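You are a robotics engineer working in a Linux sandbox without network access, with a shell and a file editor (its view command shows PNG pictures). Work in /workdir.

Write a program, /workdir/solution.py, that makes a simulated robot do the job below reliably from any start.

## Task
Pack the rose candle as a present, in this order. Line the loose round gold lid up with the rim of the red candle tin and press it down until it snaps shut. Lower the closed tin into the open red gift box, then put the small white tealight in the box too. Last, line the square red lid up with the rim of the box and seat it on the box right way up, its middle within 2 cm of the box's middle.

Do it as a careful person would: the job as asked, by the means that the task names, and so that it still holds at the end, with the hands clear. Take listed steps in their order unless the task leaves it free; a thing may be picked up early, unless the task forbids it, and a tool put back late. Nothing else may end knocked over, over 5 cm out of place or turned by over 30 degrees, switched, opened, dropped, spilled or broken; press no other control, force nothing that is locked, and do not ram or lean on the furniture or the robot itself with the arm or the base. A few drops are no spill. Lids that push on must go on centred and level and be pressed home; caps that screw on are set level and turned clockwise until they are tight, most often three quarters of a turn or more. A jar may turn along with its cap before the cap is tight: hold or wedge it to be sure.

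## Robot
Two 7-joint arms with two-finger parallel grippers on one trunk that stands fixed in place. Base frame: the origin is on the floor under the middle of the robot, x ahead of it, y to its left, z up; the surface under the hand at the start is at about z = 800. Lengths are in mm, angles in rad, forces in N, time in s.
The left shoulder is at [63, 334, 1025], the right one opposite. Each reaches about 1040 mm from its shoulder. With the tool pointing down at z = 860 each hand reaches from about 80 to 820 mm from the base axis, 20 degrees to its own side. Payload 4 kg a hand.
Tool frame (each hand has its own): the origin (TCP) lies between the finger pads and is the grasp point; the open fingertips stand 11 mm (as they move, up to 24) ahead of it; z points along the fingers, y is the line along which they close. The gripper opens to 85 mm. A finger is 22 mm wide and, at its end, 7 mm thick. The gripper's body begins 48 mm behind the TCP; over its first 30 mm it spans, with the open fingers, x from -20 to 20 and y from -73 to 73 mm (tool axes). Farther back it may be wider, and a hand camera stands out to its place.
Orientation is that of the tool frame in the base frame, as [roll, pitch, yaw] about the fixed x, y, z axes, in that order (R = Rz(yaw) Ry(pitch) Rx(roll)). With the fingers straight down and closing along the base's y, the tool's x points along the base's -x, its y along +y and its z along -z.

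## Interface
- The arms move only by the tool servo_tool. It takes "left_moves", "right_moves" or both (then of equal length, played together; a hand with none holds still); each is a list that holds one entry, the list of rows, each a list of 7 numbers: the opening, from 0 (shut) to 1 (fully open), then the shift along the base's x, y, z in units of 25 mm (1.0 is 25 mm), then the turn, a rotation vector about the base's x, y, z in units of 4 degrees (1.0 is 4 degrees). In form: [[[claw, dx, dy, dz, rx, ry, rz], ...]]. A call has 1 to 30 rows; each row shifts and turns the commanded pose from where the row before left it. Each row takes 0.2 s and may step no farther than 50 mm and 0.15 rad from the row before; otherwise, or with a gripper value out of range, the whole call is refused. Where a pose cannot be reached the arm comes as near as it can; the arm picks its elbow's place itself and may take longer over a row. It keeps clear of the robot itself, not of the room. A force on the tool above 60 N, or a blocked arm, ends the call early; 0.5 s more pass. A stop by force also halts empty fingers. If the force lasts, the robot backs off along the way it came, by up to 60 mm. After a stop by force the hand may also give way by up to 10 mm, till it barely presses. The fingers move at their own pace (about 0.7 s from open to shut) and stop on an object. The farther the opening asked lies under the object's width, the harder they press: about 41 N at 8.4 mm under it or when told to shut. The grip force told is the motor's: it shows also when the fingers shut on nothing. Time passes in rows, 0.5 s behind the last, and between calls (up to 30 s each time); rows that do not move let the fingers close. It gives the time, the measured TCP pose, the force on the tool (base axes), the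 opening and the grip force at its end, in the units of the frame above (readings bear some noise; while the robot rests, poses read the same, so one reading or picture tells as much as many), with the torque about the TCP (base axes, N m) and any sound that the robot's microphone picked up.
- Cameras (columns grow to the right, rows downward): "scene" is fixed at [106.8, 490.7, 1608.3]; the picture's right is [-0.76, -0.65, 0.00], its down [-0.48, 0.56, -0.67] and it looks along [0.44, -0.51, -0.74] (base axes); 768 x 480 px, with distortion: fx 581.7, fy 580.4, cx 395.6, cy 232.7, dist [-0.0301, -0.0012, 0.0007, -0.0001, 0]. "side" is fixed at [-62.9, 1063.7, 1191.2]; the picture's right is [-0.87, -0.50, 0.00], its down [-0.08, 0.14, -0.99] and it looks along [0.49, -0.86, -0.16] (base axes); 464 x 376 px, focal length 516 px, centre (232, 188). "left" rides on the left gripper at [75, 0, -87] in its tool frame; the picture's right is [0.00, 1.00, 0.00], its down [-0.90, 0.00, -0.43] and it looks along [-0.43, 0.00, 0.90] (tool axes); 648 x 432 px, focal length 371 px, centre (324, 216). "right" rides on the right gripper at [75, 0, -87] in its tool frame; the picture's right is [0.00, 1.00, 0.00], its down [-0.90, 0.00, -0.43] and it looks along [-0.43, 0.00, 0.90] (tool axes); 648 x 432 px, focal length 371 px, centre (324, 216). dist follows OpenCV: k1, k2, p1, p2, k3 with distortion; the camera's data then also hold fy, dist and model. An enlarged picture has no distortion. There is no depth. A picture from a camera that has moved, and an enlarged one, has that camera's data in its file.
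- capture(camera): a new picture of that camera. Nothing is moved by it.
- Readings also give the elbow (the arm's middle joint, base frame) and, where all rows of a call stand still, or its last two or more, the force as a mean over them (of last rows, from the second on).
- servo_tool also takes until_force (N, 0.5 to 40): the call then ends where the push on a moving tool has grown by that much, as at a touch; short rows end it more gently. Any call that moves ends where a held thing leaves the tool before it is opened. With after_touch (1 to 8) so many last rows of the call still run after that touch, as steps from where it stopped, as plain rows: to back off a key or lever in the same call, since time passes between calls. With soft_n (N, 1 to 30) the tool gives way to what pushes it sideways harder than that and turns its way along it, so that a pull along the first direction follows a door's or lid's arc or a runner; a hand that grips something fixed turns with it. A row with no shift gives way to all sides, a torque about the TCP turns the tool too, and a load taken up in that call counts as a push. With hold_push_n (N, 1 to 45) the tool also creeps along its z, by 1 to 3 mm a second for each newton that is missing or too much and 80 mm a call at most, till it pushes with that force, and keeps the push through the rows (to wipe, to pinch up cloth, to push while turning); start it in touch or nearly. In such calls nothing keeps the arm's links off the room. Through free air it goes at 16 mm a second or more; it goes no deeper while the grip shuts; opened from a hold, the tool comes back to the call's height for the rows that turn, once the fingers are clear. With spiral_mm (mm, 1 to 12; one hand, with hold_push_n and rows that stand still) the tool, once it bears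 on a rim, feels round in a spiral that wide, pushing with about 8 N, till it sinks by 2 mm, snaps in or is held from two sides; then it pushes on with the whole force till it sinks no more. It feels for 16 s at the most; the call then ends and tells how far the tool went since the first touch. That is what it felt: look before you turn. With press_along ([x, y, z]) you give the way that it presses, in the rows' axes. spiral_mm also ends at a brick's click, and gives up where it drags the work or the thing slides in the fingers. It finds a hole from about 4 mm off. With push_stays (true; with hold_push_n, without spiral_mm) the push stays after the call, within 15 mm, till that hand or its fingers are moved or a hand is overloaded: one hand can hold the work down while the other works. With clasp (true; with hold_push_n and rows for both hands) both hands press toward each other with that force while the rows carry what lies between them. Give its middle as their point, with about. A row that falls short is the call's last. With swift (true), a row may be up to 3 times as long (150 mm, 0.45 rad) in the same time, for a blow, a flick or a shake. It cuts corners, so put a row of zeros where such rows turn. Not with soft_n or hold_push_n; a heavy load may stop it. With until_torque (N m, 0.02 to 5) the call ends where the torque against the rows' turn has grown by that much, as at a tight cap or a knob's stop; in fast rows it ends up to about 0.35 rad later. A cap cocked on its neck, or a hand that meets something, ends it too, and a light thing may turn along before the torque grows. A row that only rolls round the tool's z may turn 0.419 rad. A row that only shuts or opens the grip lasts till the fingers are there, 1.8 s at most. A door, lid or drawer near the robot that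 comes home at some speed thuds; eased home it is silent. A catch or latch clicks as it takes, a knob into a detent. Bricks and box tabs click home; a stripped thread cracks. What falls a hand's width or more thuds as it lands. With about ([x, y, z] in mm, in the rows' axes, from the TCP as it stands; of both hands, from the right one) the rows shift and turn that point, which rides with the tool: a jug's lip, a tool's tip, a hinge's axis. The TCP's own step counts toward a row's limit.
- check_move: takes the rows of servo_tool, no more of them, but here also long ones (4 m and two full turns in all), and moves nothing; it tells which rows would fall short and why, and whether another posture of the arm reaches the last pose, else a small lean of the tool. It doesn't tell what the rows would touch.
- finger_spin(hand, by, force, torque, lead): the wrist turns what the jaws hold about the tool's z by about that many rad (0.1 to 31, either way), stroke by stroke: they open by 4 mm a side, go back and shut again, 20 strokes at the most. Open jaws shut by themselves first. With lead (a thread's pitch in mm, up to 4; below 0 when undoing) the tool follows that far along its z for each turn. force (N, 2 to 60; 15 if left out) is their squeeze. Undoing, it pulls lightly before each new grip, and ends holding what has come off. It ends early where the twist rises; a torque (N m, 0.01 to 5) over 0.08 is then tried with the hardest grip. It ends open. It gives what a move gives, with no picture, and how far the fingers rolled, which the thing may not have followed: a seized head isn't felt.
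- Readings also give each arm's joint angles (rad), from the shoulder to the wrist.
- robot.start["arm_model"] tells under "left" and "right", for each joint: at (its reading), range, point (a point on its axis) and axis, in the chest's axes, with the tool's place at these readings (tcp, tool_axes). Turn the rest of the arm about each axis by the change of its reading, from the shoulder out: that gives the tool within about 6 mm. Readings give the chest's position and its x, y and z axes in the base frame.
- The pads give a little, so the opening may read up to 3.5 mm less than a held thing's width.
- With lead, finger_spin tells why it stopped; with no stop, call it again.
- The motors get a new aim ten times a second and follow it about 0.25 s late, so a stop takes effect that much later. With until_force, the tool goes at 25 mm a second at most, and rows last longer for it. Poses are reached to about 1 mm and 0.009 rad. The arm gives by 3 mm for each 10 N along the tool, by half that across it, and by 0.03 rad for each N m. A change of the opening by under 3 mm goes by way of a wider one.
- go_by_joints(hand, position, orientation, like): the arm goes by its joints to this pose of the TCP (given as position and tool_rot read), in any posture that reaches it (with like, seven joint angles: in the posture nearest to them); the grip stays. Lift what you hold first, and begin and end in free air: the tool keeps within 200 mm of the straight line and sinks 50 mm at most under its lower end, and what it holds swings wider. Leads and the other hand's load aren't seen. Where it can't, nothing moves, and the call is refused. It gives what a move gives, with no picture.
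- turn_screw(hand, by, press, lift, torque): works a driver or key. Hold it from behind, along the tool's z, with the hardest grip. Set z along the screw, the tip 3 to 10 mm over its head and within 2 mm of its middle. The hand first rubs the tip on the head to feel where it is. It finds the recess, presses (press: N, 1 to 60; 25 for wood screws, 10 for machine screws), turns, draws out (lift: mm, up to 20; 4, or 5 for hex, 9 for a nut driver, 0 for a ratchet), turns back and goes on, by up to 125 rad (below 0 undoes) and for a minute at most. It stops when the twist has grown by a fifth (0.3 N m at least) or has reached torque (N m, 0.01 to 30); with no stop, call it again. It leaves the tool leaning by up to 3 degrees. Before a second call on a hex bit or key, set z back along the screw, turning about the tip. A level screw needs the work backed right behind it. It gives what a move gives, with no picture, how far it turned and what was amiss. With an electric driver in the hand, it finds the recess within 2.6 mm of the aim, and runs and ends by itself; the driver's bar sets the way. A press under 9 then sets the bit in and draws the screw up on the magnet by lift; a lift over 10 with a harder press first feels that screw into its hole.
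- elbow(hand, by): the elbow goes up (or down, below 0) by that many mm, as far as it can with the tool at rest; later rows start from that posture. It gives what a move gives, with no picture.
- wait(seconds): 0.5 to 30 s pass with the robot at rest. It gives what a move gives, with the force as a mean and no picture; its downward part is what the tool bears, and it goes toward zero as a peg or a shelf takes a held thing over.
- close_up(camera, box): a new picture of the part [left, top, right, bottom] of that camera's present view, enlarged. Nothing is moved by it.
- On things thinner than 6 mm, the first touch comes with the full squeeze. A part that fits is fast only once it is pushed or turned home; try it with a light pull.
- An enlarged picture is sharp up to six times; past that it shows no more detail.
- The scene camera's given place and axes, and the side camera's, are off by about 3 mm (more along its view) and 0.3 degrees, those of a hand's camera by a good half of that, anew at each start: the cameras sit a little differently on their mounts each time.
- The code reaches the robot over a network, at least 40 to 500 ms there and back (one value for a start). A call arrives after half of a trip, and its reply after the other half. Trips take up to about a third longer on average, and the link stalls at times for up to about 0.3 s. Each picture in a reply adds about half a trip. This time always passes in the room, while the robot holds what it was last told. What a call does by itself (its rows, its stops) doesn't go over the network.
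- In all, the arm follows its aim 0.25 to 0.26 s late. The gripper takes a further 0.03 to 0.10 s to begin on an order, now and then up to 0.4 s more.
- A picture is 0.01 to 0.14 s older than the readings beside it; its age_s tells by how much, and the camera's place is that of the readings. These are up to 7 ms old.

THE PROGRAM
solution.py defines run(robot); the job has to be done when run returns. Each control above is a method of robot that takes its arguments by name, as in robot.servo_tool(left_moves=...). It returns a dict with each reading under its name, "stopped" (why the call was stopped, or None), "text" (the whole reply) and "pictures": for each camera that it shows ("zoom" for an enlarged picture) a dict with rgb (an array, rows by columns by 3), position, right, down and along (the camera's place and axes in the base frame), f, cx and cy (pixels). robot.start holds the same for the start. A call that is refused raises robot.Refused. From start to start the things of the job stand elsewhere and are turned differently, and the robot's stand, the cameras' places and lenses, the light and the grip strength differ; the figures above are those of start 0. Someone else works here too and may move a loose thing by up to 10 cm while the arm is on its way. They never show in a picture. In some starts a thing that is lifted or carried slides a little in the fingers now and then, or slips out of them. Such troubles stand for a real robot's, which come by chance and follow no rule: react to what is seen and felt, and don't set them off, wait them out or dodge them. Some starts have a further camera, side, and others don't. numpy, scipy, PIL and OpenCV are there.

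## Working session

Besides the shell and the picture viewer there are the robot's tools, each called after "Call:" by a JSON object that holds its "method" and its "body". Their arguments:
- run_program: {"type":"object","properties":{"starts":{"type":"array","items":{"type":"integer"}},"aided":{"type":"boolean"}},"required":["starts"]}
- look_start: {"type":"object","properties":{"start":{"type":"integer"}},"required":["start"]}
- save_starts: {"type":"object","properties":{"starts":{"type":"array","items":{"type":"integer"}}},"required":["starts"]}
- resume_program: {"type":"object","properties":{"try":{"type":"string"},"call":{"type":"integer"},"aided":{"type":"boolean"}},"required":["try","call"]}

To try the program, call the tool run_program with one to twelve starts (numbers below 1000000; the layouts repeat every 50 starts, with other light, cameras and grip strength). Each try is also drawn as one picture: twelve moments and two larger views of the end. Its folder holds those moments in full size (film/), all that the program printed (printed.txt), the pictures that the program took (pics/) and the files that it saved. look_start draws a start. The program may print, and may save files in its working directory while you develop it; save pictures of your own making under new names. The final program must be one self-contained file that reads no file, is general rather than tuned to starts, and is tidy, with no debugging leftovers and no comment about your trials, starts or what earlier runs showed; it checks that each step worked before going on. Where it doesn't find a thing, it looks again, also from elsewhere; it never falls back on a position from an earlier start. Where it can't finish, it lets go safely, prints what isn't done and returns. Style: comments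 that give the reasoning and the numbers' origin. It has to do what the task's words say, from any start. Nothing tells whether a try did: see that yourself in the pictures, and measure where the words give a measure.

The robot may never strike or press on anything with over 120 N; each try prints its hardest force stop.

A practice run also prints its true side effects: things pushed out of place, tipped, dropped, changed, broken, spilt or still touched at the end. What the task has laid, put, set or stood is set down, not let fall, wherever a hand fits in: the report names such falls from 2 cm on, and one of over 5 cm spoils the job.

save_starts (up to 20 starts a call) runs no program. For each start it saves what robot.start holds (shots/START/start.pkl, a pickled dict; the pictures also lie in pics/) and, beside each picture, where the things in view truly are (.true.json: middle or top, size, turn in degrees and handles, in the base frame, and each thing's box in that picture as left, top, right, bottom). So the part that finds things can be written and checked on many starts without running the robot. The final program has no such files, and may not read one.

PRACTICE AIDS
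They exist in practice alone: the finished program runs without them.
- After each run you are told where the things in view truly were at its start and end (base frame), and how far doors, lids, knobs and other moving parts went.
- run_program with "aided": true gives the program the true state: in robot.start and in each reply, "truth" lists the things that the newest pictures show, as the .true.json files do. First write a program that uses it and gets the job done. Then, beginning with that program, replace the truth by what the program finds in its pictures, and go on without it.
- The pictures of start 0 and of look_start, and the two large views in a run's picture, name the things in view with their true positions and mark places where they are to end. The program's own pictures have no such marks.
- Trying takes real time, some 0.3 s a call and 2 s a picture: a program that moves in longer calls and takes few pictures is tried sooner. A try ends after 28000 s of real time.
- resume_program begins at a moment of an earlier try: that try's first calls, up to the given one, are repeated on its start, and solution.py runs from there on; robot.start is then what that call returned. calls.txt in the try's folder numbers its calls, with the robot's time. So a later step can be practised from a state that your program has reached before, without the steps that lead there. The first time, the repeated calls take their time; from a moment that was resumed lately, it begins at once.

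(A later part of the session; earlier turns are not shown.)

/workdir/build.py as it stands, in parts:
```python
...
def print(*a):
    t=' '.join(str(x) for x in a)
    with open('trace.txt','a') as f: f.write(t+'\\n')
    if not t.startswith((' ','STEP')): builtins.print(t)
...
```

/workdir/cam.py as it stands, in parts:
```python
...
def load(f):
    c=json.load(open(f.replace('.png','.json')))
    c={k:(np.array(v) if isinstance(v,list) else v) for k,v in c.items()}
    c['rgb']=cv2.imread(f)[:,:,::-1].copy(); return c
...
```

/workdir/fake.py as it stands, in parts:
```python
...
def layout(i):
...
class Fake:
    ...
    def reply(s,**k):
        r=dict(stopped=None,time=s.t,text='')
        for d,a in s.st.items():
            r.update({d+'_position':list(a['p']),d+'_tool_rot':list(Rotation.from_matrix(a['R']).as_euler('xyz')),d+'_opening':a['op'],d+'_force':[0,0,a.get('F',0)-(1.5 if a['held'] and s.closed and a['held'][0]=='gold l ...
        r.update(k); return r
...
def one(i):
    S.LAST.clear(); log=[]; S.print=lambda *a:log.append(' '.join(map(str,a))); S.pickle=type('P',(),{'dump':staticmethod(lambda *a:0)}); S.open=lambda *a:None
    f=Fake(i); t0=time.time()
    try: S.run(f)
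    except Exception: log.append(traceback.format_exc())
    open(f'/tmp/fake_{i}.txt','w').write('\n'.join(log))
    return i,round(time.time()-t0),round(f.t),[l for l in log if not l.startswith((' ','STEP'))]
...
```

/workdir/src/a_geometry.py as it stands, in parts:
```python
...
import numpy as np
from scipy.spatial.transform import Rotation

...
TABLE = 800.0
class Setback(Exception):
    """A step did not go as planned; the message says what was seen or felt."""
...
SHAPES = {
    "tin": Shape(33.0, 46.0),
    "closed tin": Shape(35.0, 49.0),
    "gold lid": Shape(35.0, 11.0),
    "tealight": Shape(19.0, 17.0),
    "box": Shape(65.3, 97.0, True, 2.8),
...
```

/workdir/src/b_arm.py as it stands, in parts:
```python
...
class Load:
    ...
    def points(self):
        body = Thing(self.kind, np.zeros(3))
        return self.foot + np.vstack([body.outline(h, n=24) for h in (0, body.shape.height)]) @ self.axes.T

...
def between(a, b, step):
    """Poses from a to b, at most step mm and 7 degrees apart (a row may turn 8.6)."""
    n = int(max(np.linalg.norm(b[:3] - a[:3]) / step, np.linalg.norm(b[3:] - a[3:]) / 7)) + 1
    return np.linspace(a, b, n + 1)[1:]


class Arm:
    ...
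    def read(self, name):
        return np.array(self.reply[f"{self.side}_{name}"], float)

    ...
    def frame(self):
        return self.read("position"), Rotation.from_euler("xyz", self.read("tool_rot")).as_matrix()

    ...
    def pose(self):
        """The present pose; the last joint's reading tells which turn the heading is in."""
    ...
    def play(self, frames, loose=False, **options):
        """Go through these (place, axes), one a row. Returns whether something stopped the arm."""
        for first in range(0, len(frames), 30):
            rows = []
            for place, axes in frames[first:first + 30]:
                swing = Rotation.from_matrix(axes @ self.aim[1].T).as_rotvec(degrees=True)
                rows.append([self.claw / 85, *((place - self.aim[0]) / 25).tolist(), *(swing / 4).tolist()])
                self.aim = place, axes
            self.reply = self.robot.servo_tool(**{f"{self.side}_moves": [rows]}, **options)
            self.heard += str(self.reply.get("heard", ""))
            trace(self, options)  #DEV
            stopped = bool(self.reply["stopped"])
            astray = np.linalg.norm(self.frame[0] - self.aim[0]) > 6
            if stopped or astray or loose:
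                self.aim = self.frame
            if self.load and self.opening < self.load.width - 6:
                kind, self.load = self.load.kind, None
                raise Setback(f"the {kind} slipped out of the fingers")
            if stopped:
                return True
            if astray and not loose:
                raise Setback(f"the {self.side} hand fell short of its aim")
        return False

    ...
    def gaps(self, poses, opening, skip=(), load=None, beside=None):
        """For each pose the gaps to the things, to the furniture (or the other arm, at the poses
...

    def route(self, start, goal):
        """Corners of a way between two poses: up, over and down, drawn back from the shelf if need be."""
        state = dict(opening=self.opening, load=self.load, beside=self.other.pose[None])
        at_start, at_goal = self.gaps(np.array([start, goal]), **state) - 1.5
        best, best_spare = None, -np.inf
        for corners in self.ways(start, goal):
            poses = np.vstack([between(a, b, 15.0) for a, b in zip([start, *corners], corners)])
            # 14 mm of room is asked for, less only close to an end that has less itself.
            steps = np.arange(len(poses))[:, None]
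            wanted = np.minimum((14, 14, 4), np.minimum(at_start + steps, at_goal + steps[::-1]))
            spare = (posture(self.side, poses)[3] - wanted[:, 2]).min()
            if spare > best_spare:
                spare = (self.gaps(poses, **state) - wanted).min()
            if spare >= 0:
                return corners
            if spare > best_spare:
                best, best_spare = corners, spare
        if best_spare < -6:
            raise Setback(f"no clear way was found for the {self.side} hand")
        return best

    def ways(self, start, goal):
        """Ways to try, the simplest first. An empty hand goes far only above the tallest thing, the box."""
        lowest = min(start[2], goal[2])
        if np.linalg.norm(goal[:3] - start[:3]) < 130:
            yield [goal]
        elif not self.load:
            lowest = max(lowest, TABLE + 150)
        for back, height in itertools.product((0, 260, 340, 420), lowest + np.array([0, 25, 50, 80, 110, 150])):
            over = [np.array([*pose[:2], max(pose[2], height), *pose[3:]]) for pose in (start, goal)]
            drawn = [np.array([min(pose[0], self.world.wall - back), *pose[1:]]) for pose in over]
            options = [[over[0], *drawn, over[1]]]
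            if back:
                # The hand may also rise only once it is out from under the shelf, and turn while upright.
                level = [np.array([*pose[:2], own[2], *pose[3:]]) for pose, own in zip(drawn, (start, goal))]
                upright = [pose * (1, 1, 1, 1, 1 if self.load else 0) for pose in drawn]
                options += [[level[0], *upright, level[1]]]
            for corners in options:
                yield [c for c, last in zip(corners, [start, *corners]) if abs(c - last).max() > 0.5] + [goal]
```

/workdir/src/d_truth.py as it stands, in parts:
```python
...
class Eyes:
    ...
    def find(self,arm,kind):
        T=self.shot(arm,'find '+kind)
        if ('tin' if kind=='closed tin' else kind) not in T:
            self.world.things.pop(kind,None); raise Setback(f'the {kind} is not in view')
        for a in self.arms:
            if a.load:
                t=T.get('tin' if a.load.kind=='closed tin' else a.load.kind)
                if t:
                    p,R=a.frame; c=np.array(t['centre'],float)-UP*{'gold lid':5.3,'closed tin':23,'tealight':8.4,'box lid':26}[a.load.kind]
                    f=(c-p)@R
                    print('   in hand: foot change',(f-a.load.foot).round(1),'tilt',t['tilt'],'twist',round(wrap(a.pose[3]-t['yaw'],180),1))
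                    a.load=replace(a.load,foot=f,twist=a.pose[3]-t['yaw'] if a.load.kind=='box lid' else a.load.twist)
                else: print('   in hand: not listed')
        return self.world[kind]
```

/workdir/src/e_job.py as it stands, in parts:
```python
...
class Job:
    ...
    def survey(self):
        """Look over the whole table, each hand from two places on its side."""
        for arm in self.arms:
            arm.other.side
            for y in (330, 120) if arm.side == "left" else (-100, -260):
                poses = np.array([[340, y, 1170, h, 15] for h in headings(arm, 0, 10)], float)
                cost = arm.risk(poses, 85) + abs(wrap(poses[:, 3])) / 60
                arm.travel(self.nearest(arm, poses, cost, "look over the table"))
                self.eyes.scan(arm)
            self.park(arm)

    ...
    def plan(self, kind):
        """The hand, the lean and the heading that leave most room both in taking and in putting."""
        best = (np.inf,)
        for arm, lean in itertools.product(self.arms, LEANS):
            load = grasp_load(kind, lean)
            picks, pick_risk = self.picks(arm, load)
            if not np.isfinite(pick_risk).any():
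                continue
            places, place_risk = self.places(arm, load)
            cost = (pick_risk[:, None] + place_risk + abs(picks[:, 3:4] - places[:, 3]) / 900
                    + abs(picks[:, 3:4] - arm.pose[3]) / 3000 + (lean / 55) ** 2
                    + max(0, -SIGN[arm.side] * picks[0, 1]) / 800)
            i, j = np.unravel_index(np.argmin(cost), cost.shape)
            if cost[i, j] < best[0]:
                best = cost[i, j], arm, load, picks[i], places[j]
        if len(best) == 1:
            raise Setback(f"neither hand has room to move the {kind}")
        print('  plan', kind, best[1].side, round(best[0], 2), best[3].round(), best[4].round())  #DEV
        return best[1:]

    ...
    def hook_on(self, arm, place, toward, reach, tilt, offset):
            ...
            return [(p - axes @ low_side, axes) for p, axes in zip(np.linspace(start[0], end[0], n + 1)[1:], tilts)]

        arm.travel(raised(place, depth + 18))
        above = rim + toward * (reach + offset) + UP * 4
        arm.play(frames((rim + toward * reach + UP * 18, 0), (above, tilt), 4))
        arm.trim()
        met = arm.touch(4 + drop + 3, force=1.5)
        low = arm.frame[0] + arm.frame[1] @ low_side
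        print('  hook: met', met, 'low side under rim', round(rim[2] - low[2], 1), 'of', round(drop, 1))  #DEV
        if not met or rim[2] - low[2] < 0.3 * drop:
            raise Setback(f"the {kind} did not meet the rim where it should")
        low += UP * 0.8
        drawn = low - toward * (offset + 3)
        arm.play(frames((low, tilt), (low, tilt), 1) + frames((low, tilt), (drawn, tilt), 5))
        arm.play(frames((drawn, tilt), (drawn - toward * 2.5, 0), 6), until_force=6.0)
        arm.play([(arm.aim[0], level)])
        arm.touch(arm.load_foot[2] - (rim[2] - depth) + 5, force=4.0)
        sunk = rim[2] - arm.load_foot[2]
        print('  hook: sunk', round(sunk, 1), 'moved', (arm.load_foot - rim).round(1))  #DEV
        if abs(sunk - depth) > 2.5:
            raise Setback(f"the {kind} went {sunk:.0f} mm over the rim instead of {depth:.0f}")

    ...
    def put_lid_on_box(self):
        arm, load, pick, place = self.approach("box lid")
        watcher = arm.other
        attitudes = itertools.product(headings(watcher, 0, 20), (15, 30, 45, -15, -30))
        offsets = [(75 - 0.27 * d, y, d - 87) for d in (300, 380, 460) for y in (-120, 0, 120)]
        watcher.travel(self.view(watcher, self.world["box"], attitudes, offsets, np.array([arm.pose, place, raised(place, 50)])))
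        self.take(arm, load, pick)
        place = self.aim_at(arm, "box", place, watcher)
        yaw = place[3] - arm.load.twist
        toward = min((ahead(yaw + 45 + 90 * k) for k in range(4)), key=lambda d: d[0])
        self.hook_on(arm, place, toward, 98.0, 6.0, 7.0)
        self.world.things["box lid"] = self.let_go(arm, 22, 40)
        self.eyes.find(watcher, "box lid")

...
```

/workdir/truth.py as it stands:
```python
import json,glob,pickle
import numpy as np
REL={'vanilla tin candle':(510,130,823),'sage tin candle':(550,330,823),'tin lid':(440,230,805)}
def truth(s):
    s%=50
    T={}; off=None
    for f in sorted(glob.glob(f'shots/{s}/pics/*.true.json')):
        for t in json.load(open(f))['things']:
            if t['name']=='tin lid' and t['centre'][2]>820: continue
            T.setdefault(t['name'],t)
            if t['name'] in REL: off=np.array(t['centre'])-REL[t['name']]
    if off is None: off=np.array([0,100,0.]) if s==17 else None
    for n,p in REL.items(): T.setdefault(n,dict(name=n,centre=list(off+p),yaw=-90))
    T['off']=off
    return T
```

```bash
cd /workdir && python3 - <<'EOF'
s=open('src/b_arm.py').read()
a=s.index('    def route(self')
s=s[:a]+'''    def route(self, start, goal):
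        """Corners of the shortest clear way between two poses, out of a net of poses around the straight one."""
        state = dict(opening=self.opening, load=self.load, beside=self.other.pose[None])
        ends = np.array([start, goal])
        at_ends = self.gaps(ends, **state) - 1.5
        hang = self.load.points()[:, 2].max() if self.load else 24.0

        def lack(poses):
            """By how much each pose lacks the room asked for, which is less close to an end that has less."""
            away = np.linalg.norm(poses[:, None] - ends, axis=2)
            wanted = np.minimum((14, 14, 4), (at_ends + 0.07 * away[..., None]).min(1))
            # Things may have been moved since they were seen, so long ways lead above the tallest.
            height = min(TABLE + SHAPES["box"].height + 10 + hang, np.inf) * np.ones(len(poses))
            height = np.minimum(height, (ends[:, 2] - 20 + 0.6 * away).min(1))
            return np.maximum((wanted - self.gaps(poses, **state)).max(1), (height - poses[:, 2]) / 8).clip(0)

        if lack(between(start, goal, 15.0)).max() == 0:
            return [goal]
        nodes = []
        for share, turned, back, rise in itertools.product(
                (0, 0.25, 0.5, 0.75, 1), (0, None, 1), (0, 50, 110, 190), (0, 30, 60, 85, 110, 150)):
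            place = (start + share * (goal - start))[:3]
            facing = (start + (share if turned is None else turned) * (goal - start))[3:]
            nodes.append([place[0] - back, place[1], max(place[2], ends[:, 2].min() + rise), *facing])
        nodes = np.unique(np.round(nodes), axis=0)
        nodes = np.vstack([ends, nodes[lack(nodes) < 5]])
        cost = np.linalg.norm(nodes[:, None] - nodes, axis=2) + 30
        lacks = {}
        for _ in range(400):      # a leg is looked at only once it is part of the best way
            before = dijkstra(cost, indices=1, return_predecessors=True)[1]
            way = [0]
            while way[-1] != 1:
                way.append(before[way[-1]])
            legs = list(zip(way, way[1:]))
            fresh = [leg for leg in legs if leg not in lacks]
            if not fresh:
                if max(lacks[leg] for leg in legs) < 8:
                    return list(nodes[way[1:]])
                break
            for a, b in fresh:
                lacks[a, b] = lacks[b, a] = lack(between(nodes[a], nodes[b], 15.0)).max()
                cost[a, b] = cost[b, a] = cost[a, b] + 20 * lacks[a, b] + 3 * lacks[a, b] ** 2
        raise Setback(f"no clear way was found for the {self.side} hand")
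'''
s=s.replace('''            height = min(TABLE + SHAPES["box"].height + 10 + hang, np.inf) * np.ones(len(poses))
            height = np.minimum(height, (ends[:, 2] - 20 + 0.6 * away).min(1))
''','''            height = np.minimum(TABLE + SHAPES["box"].height + 10 + hang, (ends[:, 2] - 20 + 0.6 * away).min(1))
''')
s=s.replace('''astray = np.linalg.norm(self.frame[0] - self.aim[0]) > 6
''','''astray = np.linalg.norm(self.frame[0] - self.aim[0]) > 15 or "out of reach" in self.reply["text"]
''')
open('src/b_arm.py','w').write(s)
s=open('src/a_geometry.py').read()
s=s.replace("from scipy.spatial.transform","from scipy.sparse.csgraph import dijkstra\nfrom scipy.spatial.transform")
open('src/a_geometry.py','w').write(s)
s=open('src/e_job.py').read()
s=s.replace("picks[0, 1]) / 800)","picks[0, 1]) / 400)").replace("for d in (300, 380, 460) for y in (-120, 0, 120)","for d in (300, 380, 460, 560) for y in (-0.3 * d, 0, 0.3 * d)")
s=s.replace("            arm.other.side\n","")
s=s.replace('''        if abs(sunk - depth) > 2.5:''','''        if abs(sunk - depth) > 4.5:''')
open('src/e_job.py','w').write(s)
EOF
python3 build.py truth; export OMP_NUM_THREADS=1 OPENBLAS_NUM_THREADS=1; time python3 fake.py "range(80)"
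```

```text
11 16 80 ['SETBACK no clear way was found for the right hand']
28 6 32 ['SETBACK no clear way was found for the left hand']
37 10 76 ['SETBACK no clear way was found for the right hand']
56 13 31 ['SETBACK no clear way was found for the left hand']
57 11 45 ['SETBACK no clear way was found for the left hand']
72 5 63 ['SETBACK neither hand has room to move the tealight']
real	7m43.577s
user	15m2.197s
sys	0m9.066s
```

```bash
cd /workdir && cat > t_route.py <<'EOF'
import fake,sys
from fake import *
orig=S.Arm.route
def route(self,start,goal):
    try: return orig(self,start,goal)
    except Setback:
        st=dict(opening=self.opening,load=self.load,beside=self.other.pose[None])
        print(self.side,'start',start.round(),'goal',goal.round(),self.gaps(np.array([start,goal]),**st).round().tolist(),'other',self.other.pose.round(),'wall',self.world.wall,self.load and self.load.kind)
        P=between(start,goal,40); G=self.gaps(P,**st); print(G.round().T)
        raise
S.Arm.route=route
for i in eval(sys.argv[1]): print(one(i)); print({k:(t.foot[:2].round().tolist(),round(t.yaw)) for k,t in layout(i)[0].items()},layout(i)[1])
EOF
export OMP_NUM_THREADS=1 OPENBLAS_NUM_THREADS=1; python3 t_route.py "[11,28,37,56,57,72]"
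```

```text
right start [ 290. -520. 1120.  -75.    0.] goal [ 616. -354. 1178. -300.   45.] [[100.0, 176.0, 54.0], [100.0, 8.0, 56.0]] other [ 547. -179.  930.  173.  -24.] wall 850.0 None
[[100. 100. 100. 100. 100. 100. 100. 100. 100. 100. 100. 100. 100. 100. 100. 100. 100. 100. 100. 100. 100. 100. 100. 100. 100. 100. 100. 100. 100. 100. 100. 100. 100.]
 [170. 163. 155. 146. 136. 126. 115. 105.  94.  84.  74.  66.  46.  27.   9.  -8. -23. -35. -46. -54. -59. -62. -62. -59. -54. -47. -37. -26. -12.  -4.  -1.   3.   8.]
 [ 55.  56.  56.  55.  53.  50.  46.  41.  36.  30.  24.  18.  11.   4.  -4. -11. -18. -24. -30. -34. -38. -39. -39. -36. -30. -23. -14.  -5.   6.  18.  30.  43.  56.]]
(11, 11, 80, ['SETBACK no clear way was found for the right hand'])
{'tin': ([734.0, 465.0], 20), 'box': ([665.0, 66.0], -118), 'tealight': ([450.0, 240.0], -145), 'box lid': ([591.0, -184.0], -15), 'white tin': ([560.0, 230.0], -90), 'green tin': ([600.0, 430.0], -90), 'gold lid': ([490.0, 330.0], -90)} 850.0
left start [761. 486. 902.  40.  17.] goal [722. 484. 901. 180. -17.] [[40.0, 35.0, 56.0], [45.0, 57.0, 62.0]] other [ 290. -520. 1120.  -75.    0.] wall 850.0 None
[[ 40.  40.  40.  40.  40.  40.  40.  40.  41.  41.  41.  40.  40.  40.  40.  40.  40.  41.  42.  43.  45.]
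 [ 25.  16.   8.   1.  -4.  -9. -12. -13. -13. -11.  -7.  -2.   4.  11.  20.  23.  27.  32.  39.  48.  57.]
 [ 52.  41.  31.  22.  14.   8.   4.   1.  -0.   1.   4.   8.  15.  23.  33.  44.  56.  69.  80.  71.  62.]]
(28, 7, 32, ['SETBACK no clear way was found for the left hand'])
{'white tin': ([560.0, 180.0], -90), 'green tin': ([600.0, 380.0], -90), 'gold lid': ([490.0, 280.0], -90), 'box': ([698.0, 34.0], 96), 'box lid': ([535.0, -288.0], -61), 'tin': ([754.0, 480.0], 12), 'tealight': ([671.0, -82.0], 167)} 850.0
right start [ 290. -520. 1120.  -75.    0.] goal [ 568. -368. 1178. -300.   45.] [[100.0, 144.0, 54.0], [100.0, 7.0, 54.0]] other [ 558. -197.  908.  -10.   24.] wall 800.0 None
[[100. 100. 100. 100. 100. 100. 100. 100. 100. 100. 100. 100. 100. 100. 100. 100. 100. 100. 100. 100. 100. 100. 100. 100. 100. 100. 100. 100. 100. 100. 100. 100. 100.]
 [139. 133. 127. 119. 111. 103.  94.  85.  77.  69.  53.  34.  15.  -3. -19. -34. -48. -59. -68. -74. -78. -80. -78. -74. -67. -58. -47. -34. -20.  -9.  -5.   0.   7.]
 [ 55.  56.  56.  55.  53.  50.  47.  42.  37.  32.  26.  20.  13.   7.   0.  -6. -12. -18. -22. -26. -29. -29. -29. -26. -22. -16.  -9.  -0.   9.  19.  30.  42.  54.]]
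(37, 11, 76, ['SETBACK no clear way was found for the right hand'])
{'white tin': ([510.0, 230.0], -90), 'green tin': ([550.0, 430.0], -90), 'gold lid': ([440.0, 330.0], -90), 'box': ([616.0, 53.0], -155), 'box lid': ([592.0, -204.0], -18), 'tin': ([739.0, 176.0], -114), 'tealight': ([470.0, -10.0], 75)} 800.0
left start [764. 127. 902.  10.  17.] goal [745. 145. 904. 310.  24.] [[40.0, 47.0, 50.0], [44.0, 51.0, 64.0]] other [ 290. -520. 1120.  -75.    0.] wall 850.0 None
[[  40.   40.   40.   40.   40.   40.   40.   40.   40.   40.   40.   40.   40.   40.   40.   40.   40.   40.   40.   40.   40.   40.   40.   40.   40.   40.   40.   40.   40.   40.   40.   40.
    40.   40.   40.   40.   40.   40.   40.   41.   42.   43.   44.]
 [  46.   45.   42.   38.   34.   29.   23.   16.    9.    1.   -7.  -15.  -23.  -31.  -39.  -47.  -54.  -61.  -66.  -72.  -76.  -79.  -81.  -82.  -82.  -81.  -78.  -75.  -70.  -64.  -57.  -50.
   -41.  -32.  -22.  -11.   -0.   11.   22.   33.   39.   44.   51.]
 [  46.   40.   33.   24.   15.    6.   -5.  -15.  -26.  -37.  -48.  -59.  -69.  -79.  -88.  -96. -103. -109. -114. -117. -120. -121. -121. -119. -116. -111. -106.  -99.  -90.  -80.  -70.  -58.
   -45.  -32.  -18.   -3.   12.   27.   41.   56.   69.   73.   64.]]
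(56, 13, 31, ['SETBACK no clear way was found for the left hand'])
{'white tin': ([560.0, 180.0], -90), 'green tin': ([600.0, 380.0], -90), 'gold lid': ([490.0, 280.0], -90), 'box': ([671.0, -88.0], 173), 'box lid': ([572.0, -291.0], 34), 'tin': ([755.0, 125.0], 126), 'tealight': ([716.0, 27.0], -108)} 850.0
left start [733. 532. 902. 330.  24.] goal [712. 519. 904.  30.  24.] [[39.0, 29.0, 77.0], [44.0, 50.0, 34.0]] other [ 290. -520. 1120.  -75.    0.] wall 800.0 None
[[  39.   39.   39.   39.   39.   39.   39.   39.   39.   39.   39.   39.   39.   39.   39.   40.   40.   40.   40.   39.   39.   39.   39.   39.   39.   39.   39.   40.   40.   40.   40.   40.
    40.   40.   40.   40.   40.   40.   40.   41.   42.   43.   44.]
 [  24.   19.   13.    8.    3.    0.   -2.  -11.  -22.  -32.  -42.  -52.  -62.  -70.  -78.  -85.  -91.  -96.  -99. -102. -103. -103. -101.  -98.  -93.  -88.  -81.  -74.  -65.  -56.  -46.  -36.
   -25.  -14.   -3.    8.   16.   20.   25.   31.   38.   45.   50.]
 [  70.   57.   43.   29.   14.    0.  -14.  -28.  -41.  -53.  -64.  -74.  -83.  -91.  -98. -103. -106. -108. -108. -107. -105. -101.  -95.  -88.  -79.  -70.  -59.  -47.  -34.  -20.   -5.   10.
    25.   40.   55.   70.   84.   74.   65.   56.   49.   42.   34.]]
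(57, 10, 45, ['SETBACK no clear way was found for the left hand'])
{'white tin': ([510.0, 230.0], -90), 'green tin': ([550.0, 430.0], -90), 'gold lid': ([440.0, 330.0], -90), 'box': ([612.0, 26.0], 123), 'box lid': ([534.0, -194.0], -124), 'tin': ([728.0, 534.0], 18), 'tealight': ([552.0, 132.0], -55)} 800.0
(72, 5, 63, ['SETBACK neither hand has room to move the tealight'])
{'white tin': ([610.0, 130.0], -90), 'green tin': ([650.0, 330.0], -90), 'gold lid': ([540.0, 230.0], -90), 'box': ([745.0, -139.0], -97), 'box lid': ([598.0, -252.0], -68), 'tin': ([705.0, 71.0], -75), 'tealight': ([758.0, 194.0], -55)} 900.0
```

Call:
{"method": "run_program", "body": {"starts": [0,1,2,3,5,6,7,8,9,10], "aided": true}}

```text
start 0: the program ran to its end; ended at 184 s after 100 calls; force stops 0; side effects: none; picture: runs/011_start0/film.png
truly, at the start (base frame, mm): rose tin candle middle [622.0, 230.0, 823.0], turned 35.0 degrees; gift box middle [649.0, 79.0, 848.0], turned -79.0 degrees; tealight middle [417.0, 158.0, 808.0], turned -175.0 degrees; box lid middle [502.0, -234.0, 826.0], turned -173.0 degrees; glass storage jar middle [678.0, 130.0, 1442.0], turned -90.0 degrees; jar candle middle [678.0, 310.0, 1405.0], turned -90.0 degrees; vanilla tin candle middle [510.0, 230.0, 823.0], turned -90.0 degrees; tin lid middle [440.0, 330.0, 805.0], turned -90.0 degrees
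truly, at the end (base frame, mm): rose tin candle middle [664.0, 68.0, 827.0], turned 61.0 degrees; gift box middle [653.0, 76.0, 848.0], turned -79.0 degrees; tealight middle [664.0, 69.0, 862.0], turned -89.0 degrees; box lid middle [654.0, 76.0, 897.0], turned 11.0 degrees; taper candle middle [469.0, 590.0, 809.0], turned 5.0 degrees; tin lid middle [550.0, 430.0, 844.0], turned -90.0 degrees; taper candle middle [529.0, 590.0, 809.0], turned 5.0 degrees; sage tin candle middle [550.0, 430.0, 823.0], turned -90.0 degrees
truly, parts that move: top sideboard drawer slides from 0 (shut) to 308 (open) mm: 0 at the start, 0 to 0 on the way, 0 at the end; middle sideboard drawer slides from 0 (shut) to 308 (open) mm: 0 at the start, 0 to 0 on the way, 0 at the end
DONE

start 1: the program ran to its end; ended at 179 s after 101 calls; force stops 0; side effects: none; picture: runs/011_start1/film.png
truly, at the start (base frame, mm): rose tin candle middle [775.0, 295.0, 823.0], turned 127.0 degrees; gift box middle [525.0, -40.0, 848.0], turned 4.0 degrees; tealight middle [458.0, 90.0, 808.0], turned 91.0 degrees; box lid middle [690.0, -306.0, 826.0], turned 156.0 degrees; tin lid middle [490.0, 230.0, 805.0], turned -90.0 degrees; vanilla tin candle middle [560.0, 130.0, 823.0], turned -90.0 degrees; tin lid middle [600.0, 330.0, 844.0], turned -90.0 degrees; jar candle middle [728.0, 210.0, 1405.0], turned -90.0 degrees; sage tin candle middle [600.0, 330.0, 823.0], turned -90.0 degrees; pillar candle middle [728.0, 390.0, 1419.0], turned -90.0 degrees
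truly, at the end (base frame, mm): rose tin candle middle [538.0, -33.0, 827.0], turned 155.0 degrees; gift box middle [529.0, -43.0, 848.0], turned 4.0 degrees; tealight middle [536.0, -34.0, 862.0], turned 144.0 degrees; box lid middle [528.0, -43.0, 897.0], turned -177.0 degrees; taper candle middle [519.0, 490.0, 809.0], turned 5.0 degrees; taper candle middle [579.0, 490.0, 809.0], turned 5.0 degrees
truly, parts that move: top sideboard drawer slides from 0 (shut) to 308 (open) mm: 0 at the start, 0 to 0 on the way, 0 at the end; middle sideboard drawer slides from 0 (shut) to 308 (open) mm: 0 at the start, 0 to 0 on the way, 0 at the end
DONE

start 2: the program ran to its end; ended at 186 s after 99 calls; force stops 0; side effects: none; picture: runs/011_start2/film.png
truly, at the start (base frame, mm): rose tin candle middle [653.0, 137.0, 823.0], turned -78.0 degrees; gift box middle [618.0, -130.0, 848.0], turned 72.0 degrees; tealight middle [616.0, 26.0, 808.0], turned -35.0 degrees; box lid middle [492.0, -304.0, 826.0], turned -1.0 degrees; vanilla tin candle middle [510.0, 130.0, 823.0], turned -90.0 degrees; tin lid middle [440.0, 230.0, 805.0], turned -90.0 degrees; tin lid middle [550.0, 330.0, 844.0], turned -90.0 degrees; sage tin candle middle [550.0, 330.0, 823.0], turned -90.0 degrees; glass storage jar middle [678.0, 30.0, 1442.0], turned -90.0 degrees
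truly, at the end (base frame, mm): rose tin candle middle [632.0, -147.0, 827.0], turned -71.0 degrees; gift box middle [623.0, -128.0, 848.0], turned 72.0 degrees; tealight middle [633.0, -146.0, 862.0], turned -28.0 degrees; box lid middle [624.0, -128.0, 897.0], turned 163.0 degrees; taper candle middle [469.0, 490.0, 809.0], turned 5.0 degrees; taper candle middle [529.0, 490.0, 809.0], turned 5.0 degrees; tin lid middle [550.0, 330.0, 844.0], turned -90.0 degrees; sage tin candle middle [550.0, 330.0, 823.0], turned -90.0 degrees
truly, parts that move: top sideboard drawer slides from 0 (shut) to 308 (open) mm: 0 at the start, 0 to 0 on the way, 0 at the end; middle sideboard drawer slides from 0 (shut) to 308 (open) mm: 0 at the start, 0 to 0 on the way, 0 at the end
DONE

start 3: the program ran to its end; ended at 175 s after 101 calls; force stops 0; side effects: none; picture: runs/011_start3/film.png
truly, at the start (base frame, mm): rose tin candle middle [640.0, 158.0, 823.0], turned 48.0 degrees; gift box middle [596.0, -103.0, 848.0], turned 32.0 degrees; tealight middle [497.0, 52.0, 808.0], turned -4.0 degrees; box lid middle [626.0, -323.0, 826.0], turned -91.0 degrees; vanilla tin candle middle [510.0, 130.0, 823.0], turned -90.0 degrees; tin lid middle [440.0, 230.0, 805.0], turned -90.0 degrees; jar candle middle [678.0, 210.0, 1405.0], turned -90.0 degrees; tin lid middle [550.0, 330.0, 844.0], turned -90.0 degrees; sage tin candle middle [550.0, 330.0, 823.0], turned -90.0 degrees; glass storage jar middle [678.0, 30.0, 1442.0], turned -90.0 degrees; pillar candle middle [678.0, 390.0, 1419.0], turned -90.0 degrees
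truly, at the end (base frame, mm): rose tin candle middle [614.0, -108.0, 827.0], turned 6.0 degrees; gift box middle [600.0, -104.0, 848.0], turned 32.0 degrees; tealight middle [612.0, -107.0, 862.0], turned -51.0 degrees; box lid middle [601.0, -103.0, 897.0], turned -58.0 degrees; taper candle middle [469.0, 490.0, 809.0], turned 5.0 degrees; taper candle middle [529.0, 490.0, 809.0], turned 5.0 degrees; tin lid middle [550.0, 330.0, 844.0], turned -90.0 degrees; sage tin candle middle [550.0, 330.0, 823.0], turned -90.0 degrees
truly, parts that move: top sideboard drawer slides from 0 (shut) to 308 (open) mm: 0 at the start, 0 to 0 on the way, 0 at the end; middle sideboard drawer slides from 0 (shut) to 308 (open) mm: 0 at the start, 0 to 0 on the way, 0 at the end
DONE

start 5: the program ran to its end; ended at 97 s after 55 calls; force stops 0; side effects: tin candle/cap is still touched; picture: runs/011_start5/film.png
truly, at the start (base frame, mm): rose tin candle middle [770.0, 353.0, 823.0], turned -116.0 degrees; gift box middle [679.0, 87.0, 848.0], turned 176.0 degrees; tealight middle [538.0, 117.0, 808.0], turned 27.0 degrees; box lid middle [532.0, -168.0, 826.0], turned 146.0 degrees; tin lid middle [490.0, 330.0, 805.0], turned -90.0 degrees; tin lid middle [600.0, 430.0, 844.0], turned -90.0 degrees; vanilla tin candle middle [560.0, 230.0, 823.0], turned -90.0 degrees; sage tin candle middle [600.0, 430.0, 823.0], turned -90.0 degrees; taper candle middle [519.0, 590.0, 809.0], turned 5.0 degrees; taper candle middle [579.0, 590.0, 809.0], turned 5.0 degrees
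truly, at the end (base frame, mm): rose tin candle middle [678.0, 88.0, 930.0], turned -114.0 degrees; gift box middle [679.0, 87.0, 848.0], turned 176.0 degrees; tealight middle [538.0, 117.0, 808.0], turned 27.0 degrees; box lid middle [532.0, -168.0, 826.0], turned 146.0 degrees; tin lid middle [678.0, 88.0, 950.0], turned -129.0 degrees; vanilla tin candle middle [560.0, 230.0, 823.0], turned -90.0 degrees; tin lid middle [600.0, 430.0, 844.0], turned -90.0 degrees; sage tin candle middle [600.0, 430.0, 823.0], turned -90.0 degrees
truly, parts that move: top sideboard drawer slides from 0 (shut) to 308 (open) mm: 0 at the start, 0 to 0 on the way, 0 at the end; middle sideboard drawer slides from 0 (shut) to 308 (open) mm: 0 at the start, 0 to 0 on the way, 0 at the end
SETBACK the left hand has no room to put the closed tin

start 6: the program ran to its end; ended at 228 s after 103 calls; force stops 0; side effects: none; picture: runs/011_start6/film.png
truly, at the start (base frame, mm): rose tin candle middle [418.0, 188.0, 823.0], turned 178.0 degrees; gift box middle [658.0, 12.0, 848.0], turned 20.0 degrees; tealight middle [406.0, -61.0, 808.0], turned -69.0 degrees; box lid middle [631.0, -201.0, 826.0], turned 81.0 degrees; vanilla tin candle middle [510.0, 180.0, 823.0], turned -90.0 degrees; tin lid middle [440.0, 280.0, 805.0], turned -90.0 degrees; tin lid middle [550.0, 380.0, 844.0], turned -90.0 degrees; jar candle middle [678.0, 260.0, 1405.0], turned -90.0 degrees; sage tin candle middle [550.0, 380.0, 823.0], turned -90.0 degrees; glass storage jar middle [678.0, 80.0, 1442.0], turned -90.0 degrees; pillar candle middle [678.0, 440.0, 1419.0], turned -90.0 degrees
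truly, at the end (base frame, mm): rose tin candle middle [677.0, 3.0, 827.0], turned -66.0 degrees; gift box middle [663.0, 10.0, 848.0], turned 20.0 degrees; tealight middle [678.0, 5.0, 862.0], turned -27.0 degrees; box lid middle [664.0, 10.0, 897.0], turned 20.0 degrees; taper candle middle [469.0, 540.0, 809.0], turned 5.0 degrees; taper candle middle [529.0, 540.0, 809.0], turned 5.0 degrees; tin lid middle [550.0, 380.0, 844.0], turned -90.0 degrees; sage tin candle middle [550.0, 380.0, 823.0], turned -90.0 degrees
truly, parts that move: top sideboard drawer slides from 0 (shut) to 308 (open) mm: 0 at the start, 0 to 0 on the way, 0 at the end; middle sideboard drawer slides from 0 (shut) to 308 (open) mm: 0 at the start, 0 to 0 on the way, 0 at the end; right sideboard door turns from 0 (shut) to 108 (open) degrees: 0 at the start, 0 to 0 on the way, 0 at the end
DONE

start 7: the program ran to its end; ended at 186 s after 100 calls; force stops 0; side effects: none; picture: runs/011_start7/film.png
truly, at the start (base frame, mm): rose tin candle middle [742.0, 313.0, 823.0], turned -5.0 degrees; gift box middle [566.0, 76.0, 848.0], turned -120.0 degrees; tealight middle [618.0, 207.0, 808.0], turned 86.0 degrees; box lid middle [543.0, -231.0, 826.0], turned -134.0 degrees; tin lid middle [550.0, 430.0, 844.0], turned -90.0 degrees; sage tin candle middle [550.0, 430.0, 823.0], turned -90.0 degrees; tin lid middle [440.0, 330.0, 805.0], turned -90.0 degrees; vanilla tin candle middle [510.0, 230.0, 823.0], turned -90.0 degrees; taper candle middle [469.0, 590.0, 809.0], turned 5.0 degrees; taper candle middle [529.0, 590.0, 809.0], turned 5.0 degrees
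truly, at the end (base frame, mm): rose tin candle middle [592.0, 82.0, 827.0], turned -9.0 degrees; gift box middle [572.0, 76.0, 848.0], turned -120.0 degrees; tealight middle [592.0, 84.0, 862.0], turned 172.0 degrees; box lid middle [572.0, 77.0, 897.0], turned -30.0 degrees; taper candle middle [469.0, 590.0, 809.0], turned 5.0 degrees; tin lid middle [550.0, 430.0, 844.0], turned -90.0 degrees; taper candle middle [529.0, 590.0, 809.0], turned 5.0 degrees; sage tin candle middle [550.0, 430.0, 823.0], turned -90.0 degrees
truly, parts that move: top sideboard drawer slides from 0 (shut) to 308 (open) mm: 0 at the start, 0 to 0 on the way, 0 at the end; middle sideboard drawer slides from 0 (shut) to 308 (open) mm: 0 at the start, 0 to 0 on the way, 0 at the end
DONE

start 8: the program ran to its end; ended at 162 s after 90 calls; force stops 0; side effects: gift box lid was dropped, not set down; picture: runs/011_start8/film.png
truly, at the start (base frame, mm): rose tin candle middle [720.0, 224.0, 823.0], turned -175.0 degrees; gift box middle [641.0, -8.0, 848.0], turned -155.0 degrees; tealight middle [569.0, 272.0, 808.0], turned -137.0 degrees; box lid middle [645.0, -193.0, 826.0], turned -83.0 degrees; tin lid middle [490.0, 280.0, 805.0], turned -90.0 degrees; vanilla tin candle middle [560.0, 180.0, 823.0], turned -90.0 degrees; tin lid middle [600.0, 380.0, 844.0], turned -90.0 degrees; sage tin candle middle [600.0, 380.0, 823.0], turned -90.0 degrees
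truly, at the end (base frame, mm): rose tin candle middle [656.0, -13.0, 827.0], turned -175.0 degrees; gift box middle [641.0, -8.0, 848.0], turned -155.0 degrees; tealight middle [654.0, -12.0, 862.0], turned -98.0 degrees; box lid middle [607.0, -218.0, 826.0], turned -83.0 degrees; tin lid middle [656.0, -13.0, 848.0], turned -170.0 degrees; vanilla tin candle middle [560.0, 180.0, 823.0], turned -90.0 degrees; tin lid middle [600.0, 380.0, 844.0], turned -90.0 degrees; sage tin candle middle [600.0, 380.0, 823.0], turned -90.0 degrees
truly, parts that move: top sideboard drawer slides from 0 (shut) to 308 (open) mm: 0 at the start, 0 to 0 on the way, 0 at the end; middle sideboard drawer slides from 0 (shut) to 308 (open) mm: 0 at the start, 0 to 0 on the way, 0 at the end
SETBACK the box lid slipped out of the fingers

start 9: the program ran to its end; ended at 220 s after 105 calls; force stops 0; side effects: none; picture: runs/011_start9/film.png
truly, at the start (base frame, mm): rose tin candle middle [758.0, 312.0, 823.0], turned 0.0 degrees; gift box middle [644.0, 48.0, 848.0], turned -5.0 degrees; tealight middle [502.0, -58.0, 808.0], turned 180.0 degrees; box lid middle [659.0, -170.0, 826.0], turned -101.0 degrees; tin lid middle [540.0, 280.0, 805.0], turned -90.0 degrees; vanilla tin candle middle [610.0, 180.0, 823.0], turned -90.0 degrees
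truly, at the end (base frame, mm): rose tin candle middle [654.0, 58.0, 827.0], turned 9.0 degrees; gift box middle [648.0, 51.0, 848.0], turned -5.0 degrees; tealight middle [655.0, 59.0, 862.0], turned -132.0 degrees; box lid middle [647.0, 52.0, 897.0], turned 175.0 degrees; taper candle middle [569.0, 540.0, 809.0], turned 5.0 degrees
truly, parts that move: top sideboard drawer slides from 0 (shut) to 308 (open) mm: 0 at the start, 0 to 0 on the way, 0 at the end; middle sideboard drawer slides from 0 (shut) to 308 (open) mm: 0 at the start, 0 to 0 on the way, 0 at the end; right sideboard door turns from 0 (shut) to 108 (open) degrees: 0 at the start, 0 to 0 on the way, 0 at the end
DONE

start 10: the program ran to its end; ended at 56 s after 30 calls; force stops 0; side effects: tin candle/cap is still touched; picture: runs/011_start10/film.png
truly, at the start (base frame, mm): rose tin candle middle [707.0, 342.0, 823.0], turned -99.0 degrees; gift box middle [579.0, -52.0, 848.0], turned -7.0 degrees; tealight middle [428.0, -86.0, 808.0], turned 137.0 degrees; box lid middle [619.0, -298.0, 826.0], turned -47.0 degrees; vanilla tin candle middle [510.0, 130.0, 823.0], turned -90.0 degrees; taper candle middle [469.0, 490.0, 809.0], turned 5.0 degrees; glass storage jar middle [678.0, 30.0, 1442.0], turned -90.0 degrees; tin lid middle [440.0, 230.0, 805.0], turned -90.0 degrees; taper candle middle [529.0, 490.0, 809.0], turned 5.0 degrees
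truly, at the end (base frame, mm): rose tin candle middle [705.0, 357.0, 823.0], turned -86.0 degrees; gift box middle [579.0, -52.0, 848.0], turned -7.0 degrees; tealight middle [428.0, -86.0, 808.0], turned 137.0 degrees; box lid middle [619.0, -298.0, 826.0], turned -47.0 degrees; tin lid middle [698.0, 361.0, 851.0], turned -125.0 degrees; tin lid middle [550.0, 330.0, 844.0], turned -90.0 degrees; sage tin candle middle [550.0, 330.0, 823.0], turned -90.0 degrees; taper candle middle [529.0, 490.0, 809.0], turned 5.0 degrees; vanilla tin candle middle [510.0, 130.0, 823.0], turned -90.0 degrees; taper candle middle [469.0, 490.0, 809.0], turned 5.0 degrees; top sideboard drawer middle [522.0, 300.0, 630.0], slid to 0.0 (shut 0.0, open 308.0)
truly, parts that move: top sideboard drawer slides from 0 (shut) to 308 (open) mm: 0 at the start, 0 to 0 on the way, 0 at the end; middle sideboard drawer slides from 0 (shut) to 308 (open) mm: 0 at the start, 0 to 0 on the way, 0 at the end
SETBACK the gold lid slipped out of the fingers
```

```bash
cd /workdir && for i in 0 1 2 3 5 6 7 8 9 10; do echo == $i; grep -E "in hand|hook|set down|press:|SETBACK" runs/011_start$i/trace.txt | cut -c1-110 | tr '\n' '|' | sed 's/   */ /g; s/foot change//g; s/low side under rim//g; s/met True//g'; echo; done; sed -n '/look 4/,$p' runs/011_start10/trace.txt | cut -c1-330; sed -n '/look 11/,$p' runs/011_start8/trace.txt | cut -c1-330;  sed -n '/look 7/,$p' runs/011_start5/trace.txt | cut -c1-130
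```

```text
== 0
 in hand:  [ 0.6 0.1 -0.6] tilt 0 twist -20.2| hook:   6.4 of 5.5| hook: sunk 5.6 moved [ 1.5 -4.5 -5.6]| press: top 850.0 heard snap| in hand:  [ 0.9 -0.1 -0.5] tilt 0 twist 84.8| set down:  short 1.8| in hand:  [ 0.2 -0.3 -0.1] tilt 0 twist 55.0| set down:  short 0.2| in hand:  [ 0.6 -0.4 -0.1] tilt 0 twist 7.9| hook:   10.6 of 10.2| hook: sunk 26.0 moved [ 4.7 -3.2 -26. ]|
== 1
 in hand:  [ 0.1 -0.2 1.9] tilt 1 twist -9.6| hook:   5.3 of 5.5| hook: sunk 5.7 moved [ 4.2 3.4 -5.7]| press: top 849.8 heard snap| in hand:  [-0.5 0. 0.3] tilt 0 twist 74.1| set down:  short 1.1| in hand:  [-0. -0.5 -0. ] tilt 0 twist -21.1| set down:  short 0.1| in hand:  [-0.3 0.1 -1.7] tilt 1 twist 6.0| hook:   10.8 of 10.2| hook: sunk 26.0 moved [ 4.3 -3. -26. ]|
== 2
 in hand:  [ 0.1 0.5 -1.5] tilt 2 twist -9.0| hook:   5.5 of 5.5| hook: sunk 5.4 moved [ 3.1 4.8 -5.4]| press: top 850.0 heard snap| in hand:  [-0.2 -0.4 0. ] tilt 0 twist 8.1| set down:  short 1.1| in hand:  [ 0.1 0.2 -0.3] tilt 0 twist -35.9| set down:  short 0.7| in hand:  [0.1 0. 0.4] tilt 0 twist 7.7| hook:   10.1 of 10.2| hook: sunk 26.4 moved [ 5.7 2.2 -26.4]|
== 3
 in hand:  [-0.6 0.1 0. ] tilt 0 twist 0.1| hook:   6.7 of 5.5| hook: sunk 6.6 moved [ 4.7 4.4 -6.6]| press: top 849.9 heard snap| in hand:  [ 0.1 -0.1 -0.5] tilt 0 twist -18.7| set down:  short 1.5| in hand:  [ 0.5 0.3 -0. ] tilt 0 twist 53.8| set down:  short 0.4| in hand:  [-0.4 -0.6 -0.3] tilt 0 twist 8.4| hook:   10.2 of 10.2| hook: sunk 25.2 moved [ 4.4 -0.4 -25.2]|
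== 5
 in hand:  [-0.1 0.3 -1.2] tilt 1 twist -10.0| hook:   6.2 of 5.5| hook: sunk 5.5 moved [ 4.1 4. -5.5]| press: top 849.9 heard snap| in hand:  [-1.3 -0.2 -0. ] tilt 0 twist -24.7|SETBACK the left hand has no room to put the closed tin|
== 6
 in hand:  [-0.5 0.2 -0.2] tilt 0 twist -50.0| hook:   7.1 of 5.5| hook: sunk 6.8 moved [-4.7 -3.9 -6.8]| press: top 849.8 heard snap| in hand:  [0.1 0.3 0.2] tilt 0 twist 40.9| set down:  short 0.8| in hand:  [ 0.2 -0.9 -0.6] tilt 0 twist 1.6| set down:  short 0.4| in hand:  [-0.3 0.2 0.1] tilt 0 twist 7.9| hook:   11.1 of 10.2| hook: sunk 26.8 moved [ 6. -1.8 -26.8]|
== 7
 in hand:  [-0.4 -0.1 0.6] tilt 3 twist -9.9| hook:   5.7 of 5.5| hook: sunk 5.4 moved [ 5.7 3.2 -5.4]| press: top 850.0 heard snap| in hand:  [-0.1 0.4 -0.1] tilt 0 twist 24.9| set down:  short 1.5| in hand:  [ 0.8 -0.3 -0.5] tilt 0 twist 23.9| set down:  short 0.8| in hand:  [-0.3 0.4 0.3] tilt 0 twist 8.0| hook:   11.4 of 10.2| hook: sunk 26.7 moved [ 6.4 0.6 -26.7]|
== 8
 in hand:  [ 0.1 0.5 -0. ] tilt 0 twist 39.9| hook:   7.0 of 5.5| hook: sunk 6.4 moved [ 3.3 6. -6.4]| press: top 850.1 heard snap| in hand:  [ 0. 0.4 -0.6] tilt 0 twist -26.0| set down:  short 1.6| in hand:  [ 0.4 -0.4 0.8] tilt 0 twist 78.0| set down:  short -0.6|SETBACK the box lid slipped out of the fingers|
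== 9
 in hand:  [ 0.5 0.6 -0.4] tilt 1 twist -10.0| hook:   7.7 of 5.5| hook: sunk 6.1 moved [ 3. 3.8 -6.1]| press: top 850.1 heard snap| in hand:  [-0.1 0.3 -0.3] tilt 0 twist 30.9| set down:  short 1.0| in hand:  [-0.4 0.5 4.5] tilt 1 twist -8.0| set down:  short 0.1| in hand:  [-0.5 0.2 -0.1] tilt 0 twist 6.9| hook:   10.8 of 10.2| hook: sunk 26.3 moved [ 3.3 4.2 -26.3]|
== 10
 in hand:  [-0.1 -0.3 -1.3] tilt 1 twist -9.8|SETBACK the gold lid slipped out of the fingers|
  look 4 find gold lid
    l t34 [436.5 210.5 868.   80.2  16.8] err[-0.5 -2.2 -0.4] F[0.5, -0.8, -0.6] op85.3 q7 1.0   
    l t35 [438.8 223.9 843.9  80.2  16.8] err[-0.5 -2.  -0.1] F[-0.3, 0.0, 0.1] op85.3 q7 1.0   
    l t37 [440.3 225.6 843.3  80.1  17.2] err[ 0.6 -2.2 -0.7] F[0.7, 0.0, -0.3] op85.3 q7 0.9   
    l t39 [440.  226.  820.   80.1  17.3] err[ 0.7  0.1 -0.8] F[-0.5, 0.3, 1.3] op85.3 q7 0.9 {'until_force': 4.0}  
    l t40 [438.7 225.9 821.4  80.1  16.8] err[ 0.2  0.2 -0.1] F[-0.3, 0.6, -0.3] op85.3 q7 0.9   
    l t42 [438.7 225.9 821.3  80.   16.8] err[-0.6  0.   0.5] F[0.7, 0.1, 0.1] op70.8 q7 0.9   
    l t43 [438.9 225.7 846.   80.1  16.8] err[-0.4 -0.2  0.2] F[-0.5, 0.2, 0.8] op70.8 q7 1.0   
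    l t48 [663.3 420.2 908.7  30.2  17.1] err[-0.1 -0.5 -0.5] F[0.1, -0.1, 0.5] op70.8 q7 2.4   
  look 5 find tin
   in hand: foot change [-0.1 -0.3 -1.3] tilt 1 twist -9.8
    l t50 [702.8 339.9 884.2  29.9  17. ] err[-0.5 -0.3  0.2] F[-0.2, -0.3, -0.2] op70.8 q7 2.3   
    l t52 [695.4 335.  874.9  29.8  25.8] err[-0.1 -0.7  0.3] F[-0.4, -0.3, -0.2] op70.8 q7 2.1   
    l t53 [695.5 336.  873.9  29.8  25.8] err[-0.2 -0.4 -0.4] F[0.1, -0.3, -0.1] op70.8 q7 2.1   
    l t55 [699.  332.8 876.3  29.8  26.4] err[ 3.5 -2.9 14.2] F[2.8, -1.1, 9.9] op40.9 q7 2.1 {'until_force': 1.5} stopped in row 4 (left 
SETBACK the gold lid slipped out of the fingers
  look 6 after setback
   CHANGED tin [707.0, 342.0, 823.0] -99.0 -> [708.0, 349.0, 823.0] -90.0 tilt 0
   CHANGED gold lid [667.0, 422.0, 894.0] -140.0 -> [701.0, 353.0, 849.0] -129.0 tilt 14
  look 7 after setback
   CHANGED tin [708.0, 349.0, 823.0] -90.0 -> [707.0, 353.0, 823.0] -89.0 tilt 0
   CHANGED gold lid [701.0, 353.0, 849.0] -129.0 -> [700.0, 358.0, 849.0] -128.0 tilt 13
   CHANGED tin [707.0, 353.0, 823.0] -89.0 -> [706.0, 357.0, 823.0] -85.0 tilt 0
   CHANGED gold lid [700.0, 358.0, 849.0] -128.0 -> [698.0, 361.0, 850.0] -124.0 tilt 6
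  look 11 find box lid
   CHANGED tealight [616.0, 2.0, 933.0] -98.0 -> [654.0, -12.0, 862.0] -98.0 tilt 0
    l t147 [ 529.5  188.6 1086.7  299.9   45. ] err[1.8 0.3 2. ] F[-0.5, 0.4, -0.5] op50.6 q7 -1.5   
    r t149 [ 652.  -215.9  884.1  -75.2  -24.1] err[ 0.7  0.7 -0.7] F[0.7, 1.0, 0.3] op40.0 q7 2.1   
    r t150 [ 647.2 -200.1  892.   -75.1  -24.1] err[ 0.1  0.8 -0.8] F[-1.2, -0.6, -0.4] op40.0 q7 2.1   
    r t151 [ 647.5 -201.8  893.1  -75.2  -24.1] err[ 0.5 -0.2 -0.4] F[0.0, -0.1, 0.2] op40.0 q7 2.1   
    r t154 [ 646.2 -201.3  860.7  -75.1  -24.1] err[-0.9 -0.4  1.4] F[0.5, -0.3, -0.5] op40.0 q7 2.2 {'until_force': 4.0}  
    r t155 [ 646.6 -201.8  859.4  -74.5  -23.7] err[-1.4 -1.4  1.6] F[-0.4, 0.0, 0.4] op40.0 q7 2.2   
    r t157 [ 646.6 -201.8  859.3  -74.6  -23.7] err[-0.5 -0.9  0. ] F[0.2, 0.1, -0.6] op18.2 q7 2.2   
    r t158 [ 647.1 -201.1  884.4  -74.5  -23.6] err[-0.  -0.2  0.1] F[-0.6, 0.4, -1.3] op18.2 q7 2.1   
    r t161 [ 598.3 -188.   971.9  -79.1  -24.1] err[ -35.9 -175.6   -6.4] F[-0.4, 1.4, 1.8] op0.0 q7 2.0  stopped in row 8 (right hand): the held thing left the tool; the commanded pose is now the measured one 
SETBACK the box lid slipped out of the fingers
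  look 12 after setback
   CHANGED box lid [645.0, -193.0, 826.0] -83.0 -> [607.0, -218.0, 826.0] -83.0 tilt 0
  look 13 after setback
  look 7 find closed tin
   CHANGED gold lid [774.0, 357.0, 845.0] -130.0 -> [776.0, 357.0, 844.0] -130.0 tilt 0
    l t79 [754.3 341.2 903.8  39.8  24.2] err[-2.  -0.1 -0. ] F[-0.5, -0.1, 0.5] op85.0 q7 1.9   
    l t80 [769.2 353.  882.2  39.8  24.2] err[-3.7 -1.4 -0.3] F[-0.8, -0.4, -0.4] op85.0 q7 2.0   
    l t82 [773.4 355.1 882.6  39.8  24. ] err[-3.2 -0.7 -0.2] F[-0.4, -0.7, -0.4] op85.0 q7 2.0   
    l t84 [776.1 354.7 853.5  39.8  24. ] err[3.2 0.3 1. ] F[0.4, -0.7, 0.3] op85.0 q7 1.9 {'until_force': 4.0}  
    l t86 [772.2 355.5 852.5  40.3  24. ] err[2.5 1.4 1. ] F[0.3, 0.1, -0.3] op85.0 q7 1.9   
    l t88 [772.3 355.2 852.5  40.3  24. ] err[-0.6  0.8 -0. ] F[0.4, -0.3, 0.4] op71.2 q7 1.9   
    l t89 [772.5 354.8 876.5  40.3  24. ] err[-0.4  0.4 -1. ] F[0.7, 0.2, -1.6] op71.2 q7 2.0   
    l t94 [674.2  84.7 959.   41.3  23.9] err[-0.2  1.7 -0.9] F[0.0, -0.1, -0.8] op71.2 q7 1.6   
  look 8 find box
   in hand: foot change [-1.3 -0.2 -0. ] tilt 0 twist -24.7
SETBACK the left hand has no room to put the closed tin
  look 9 after setback
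  look 10 after setback
```

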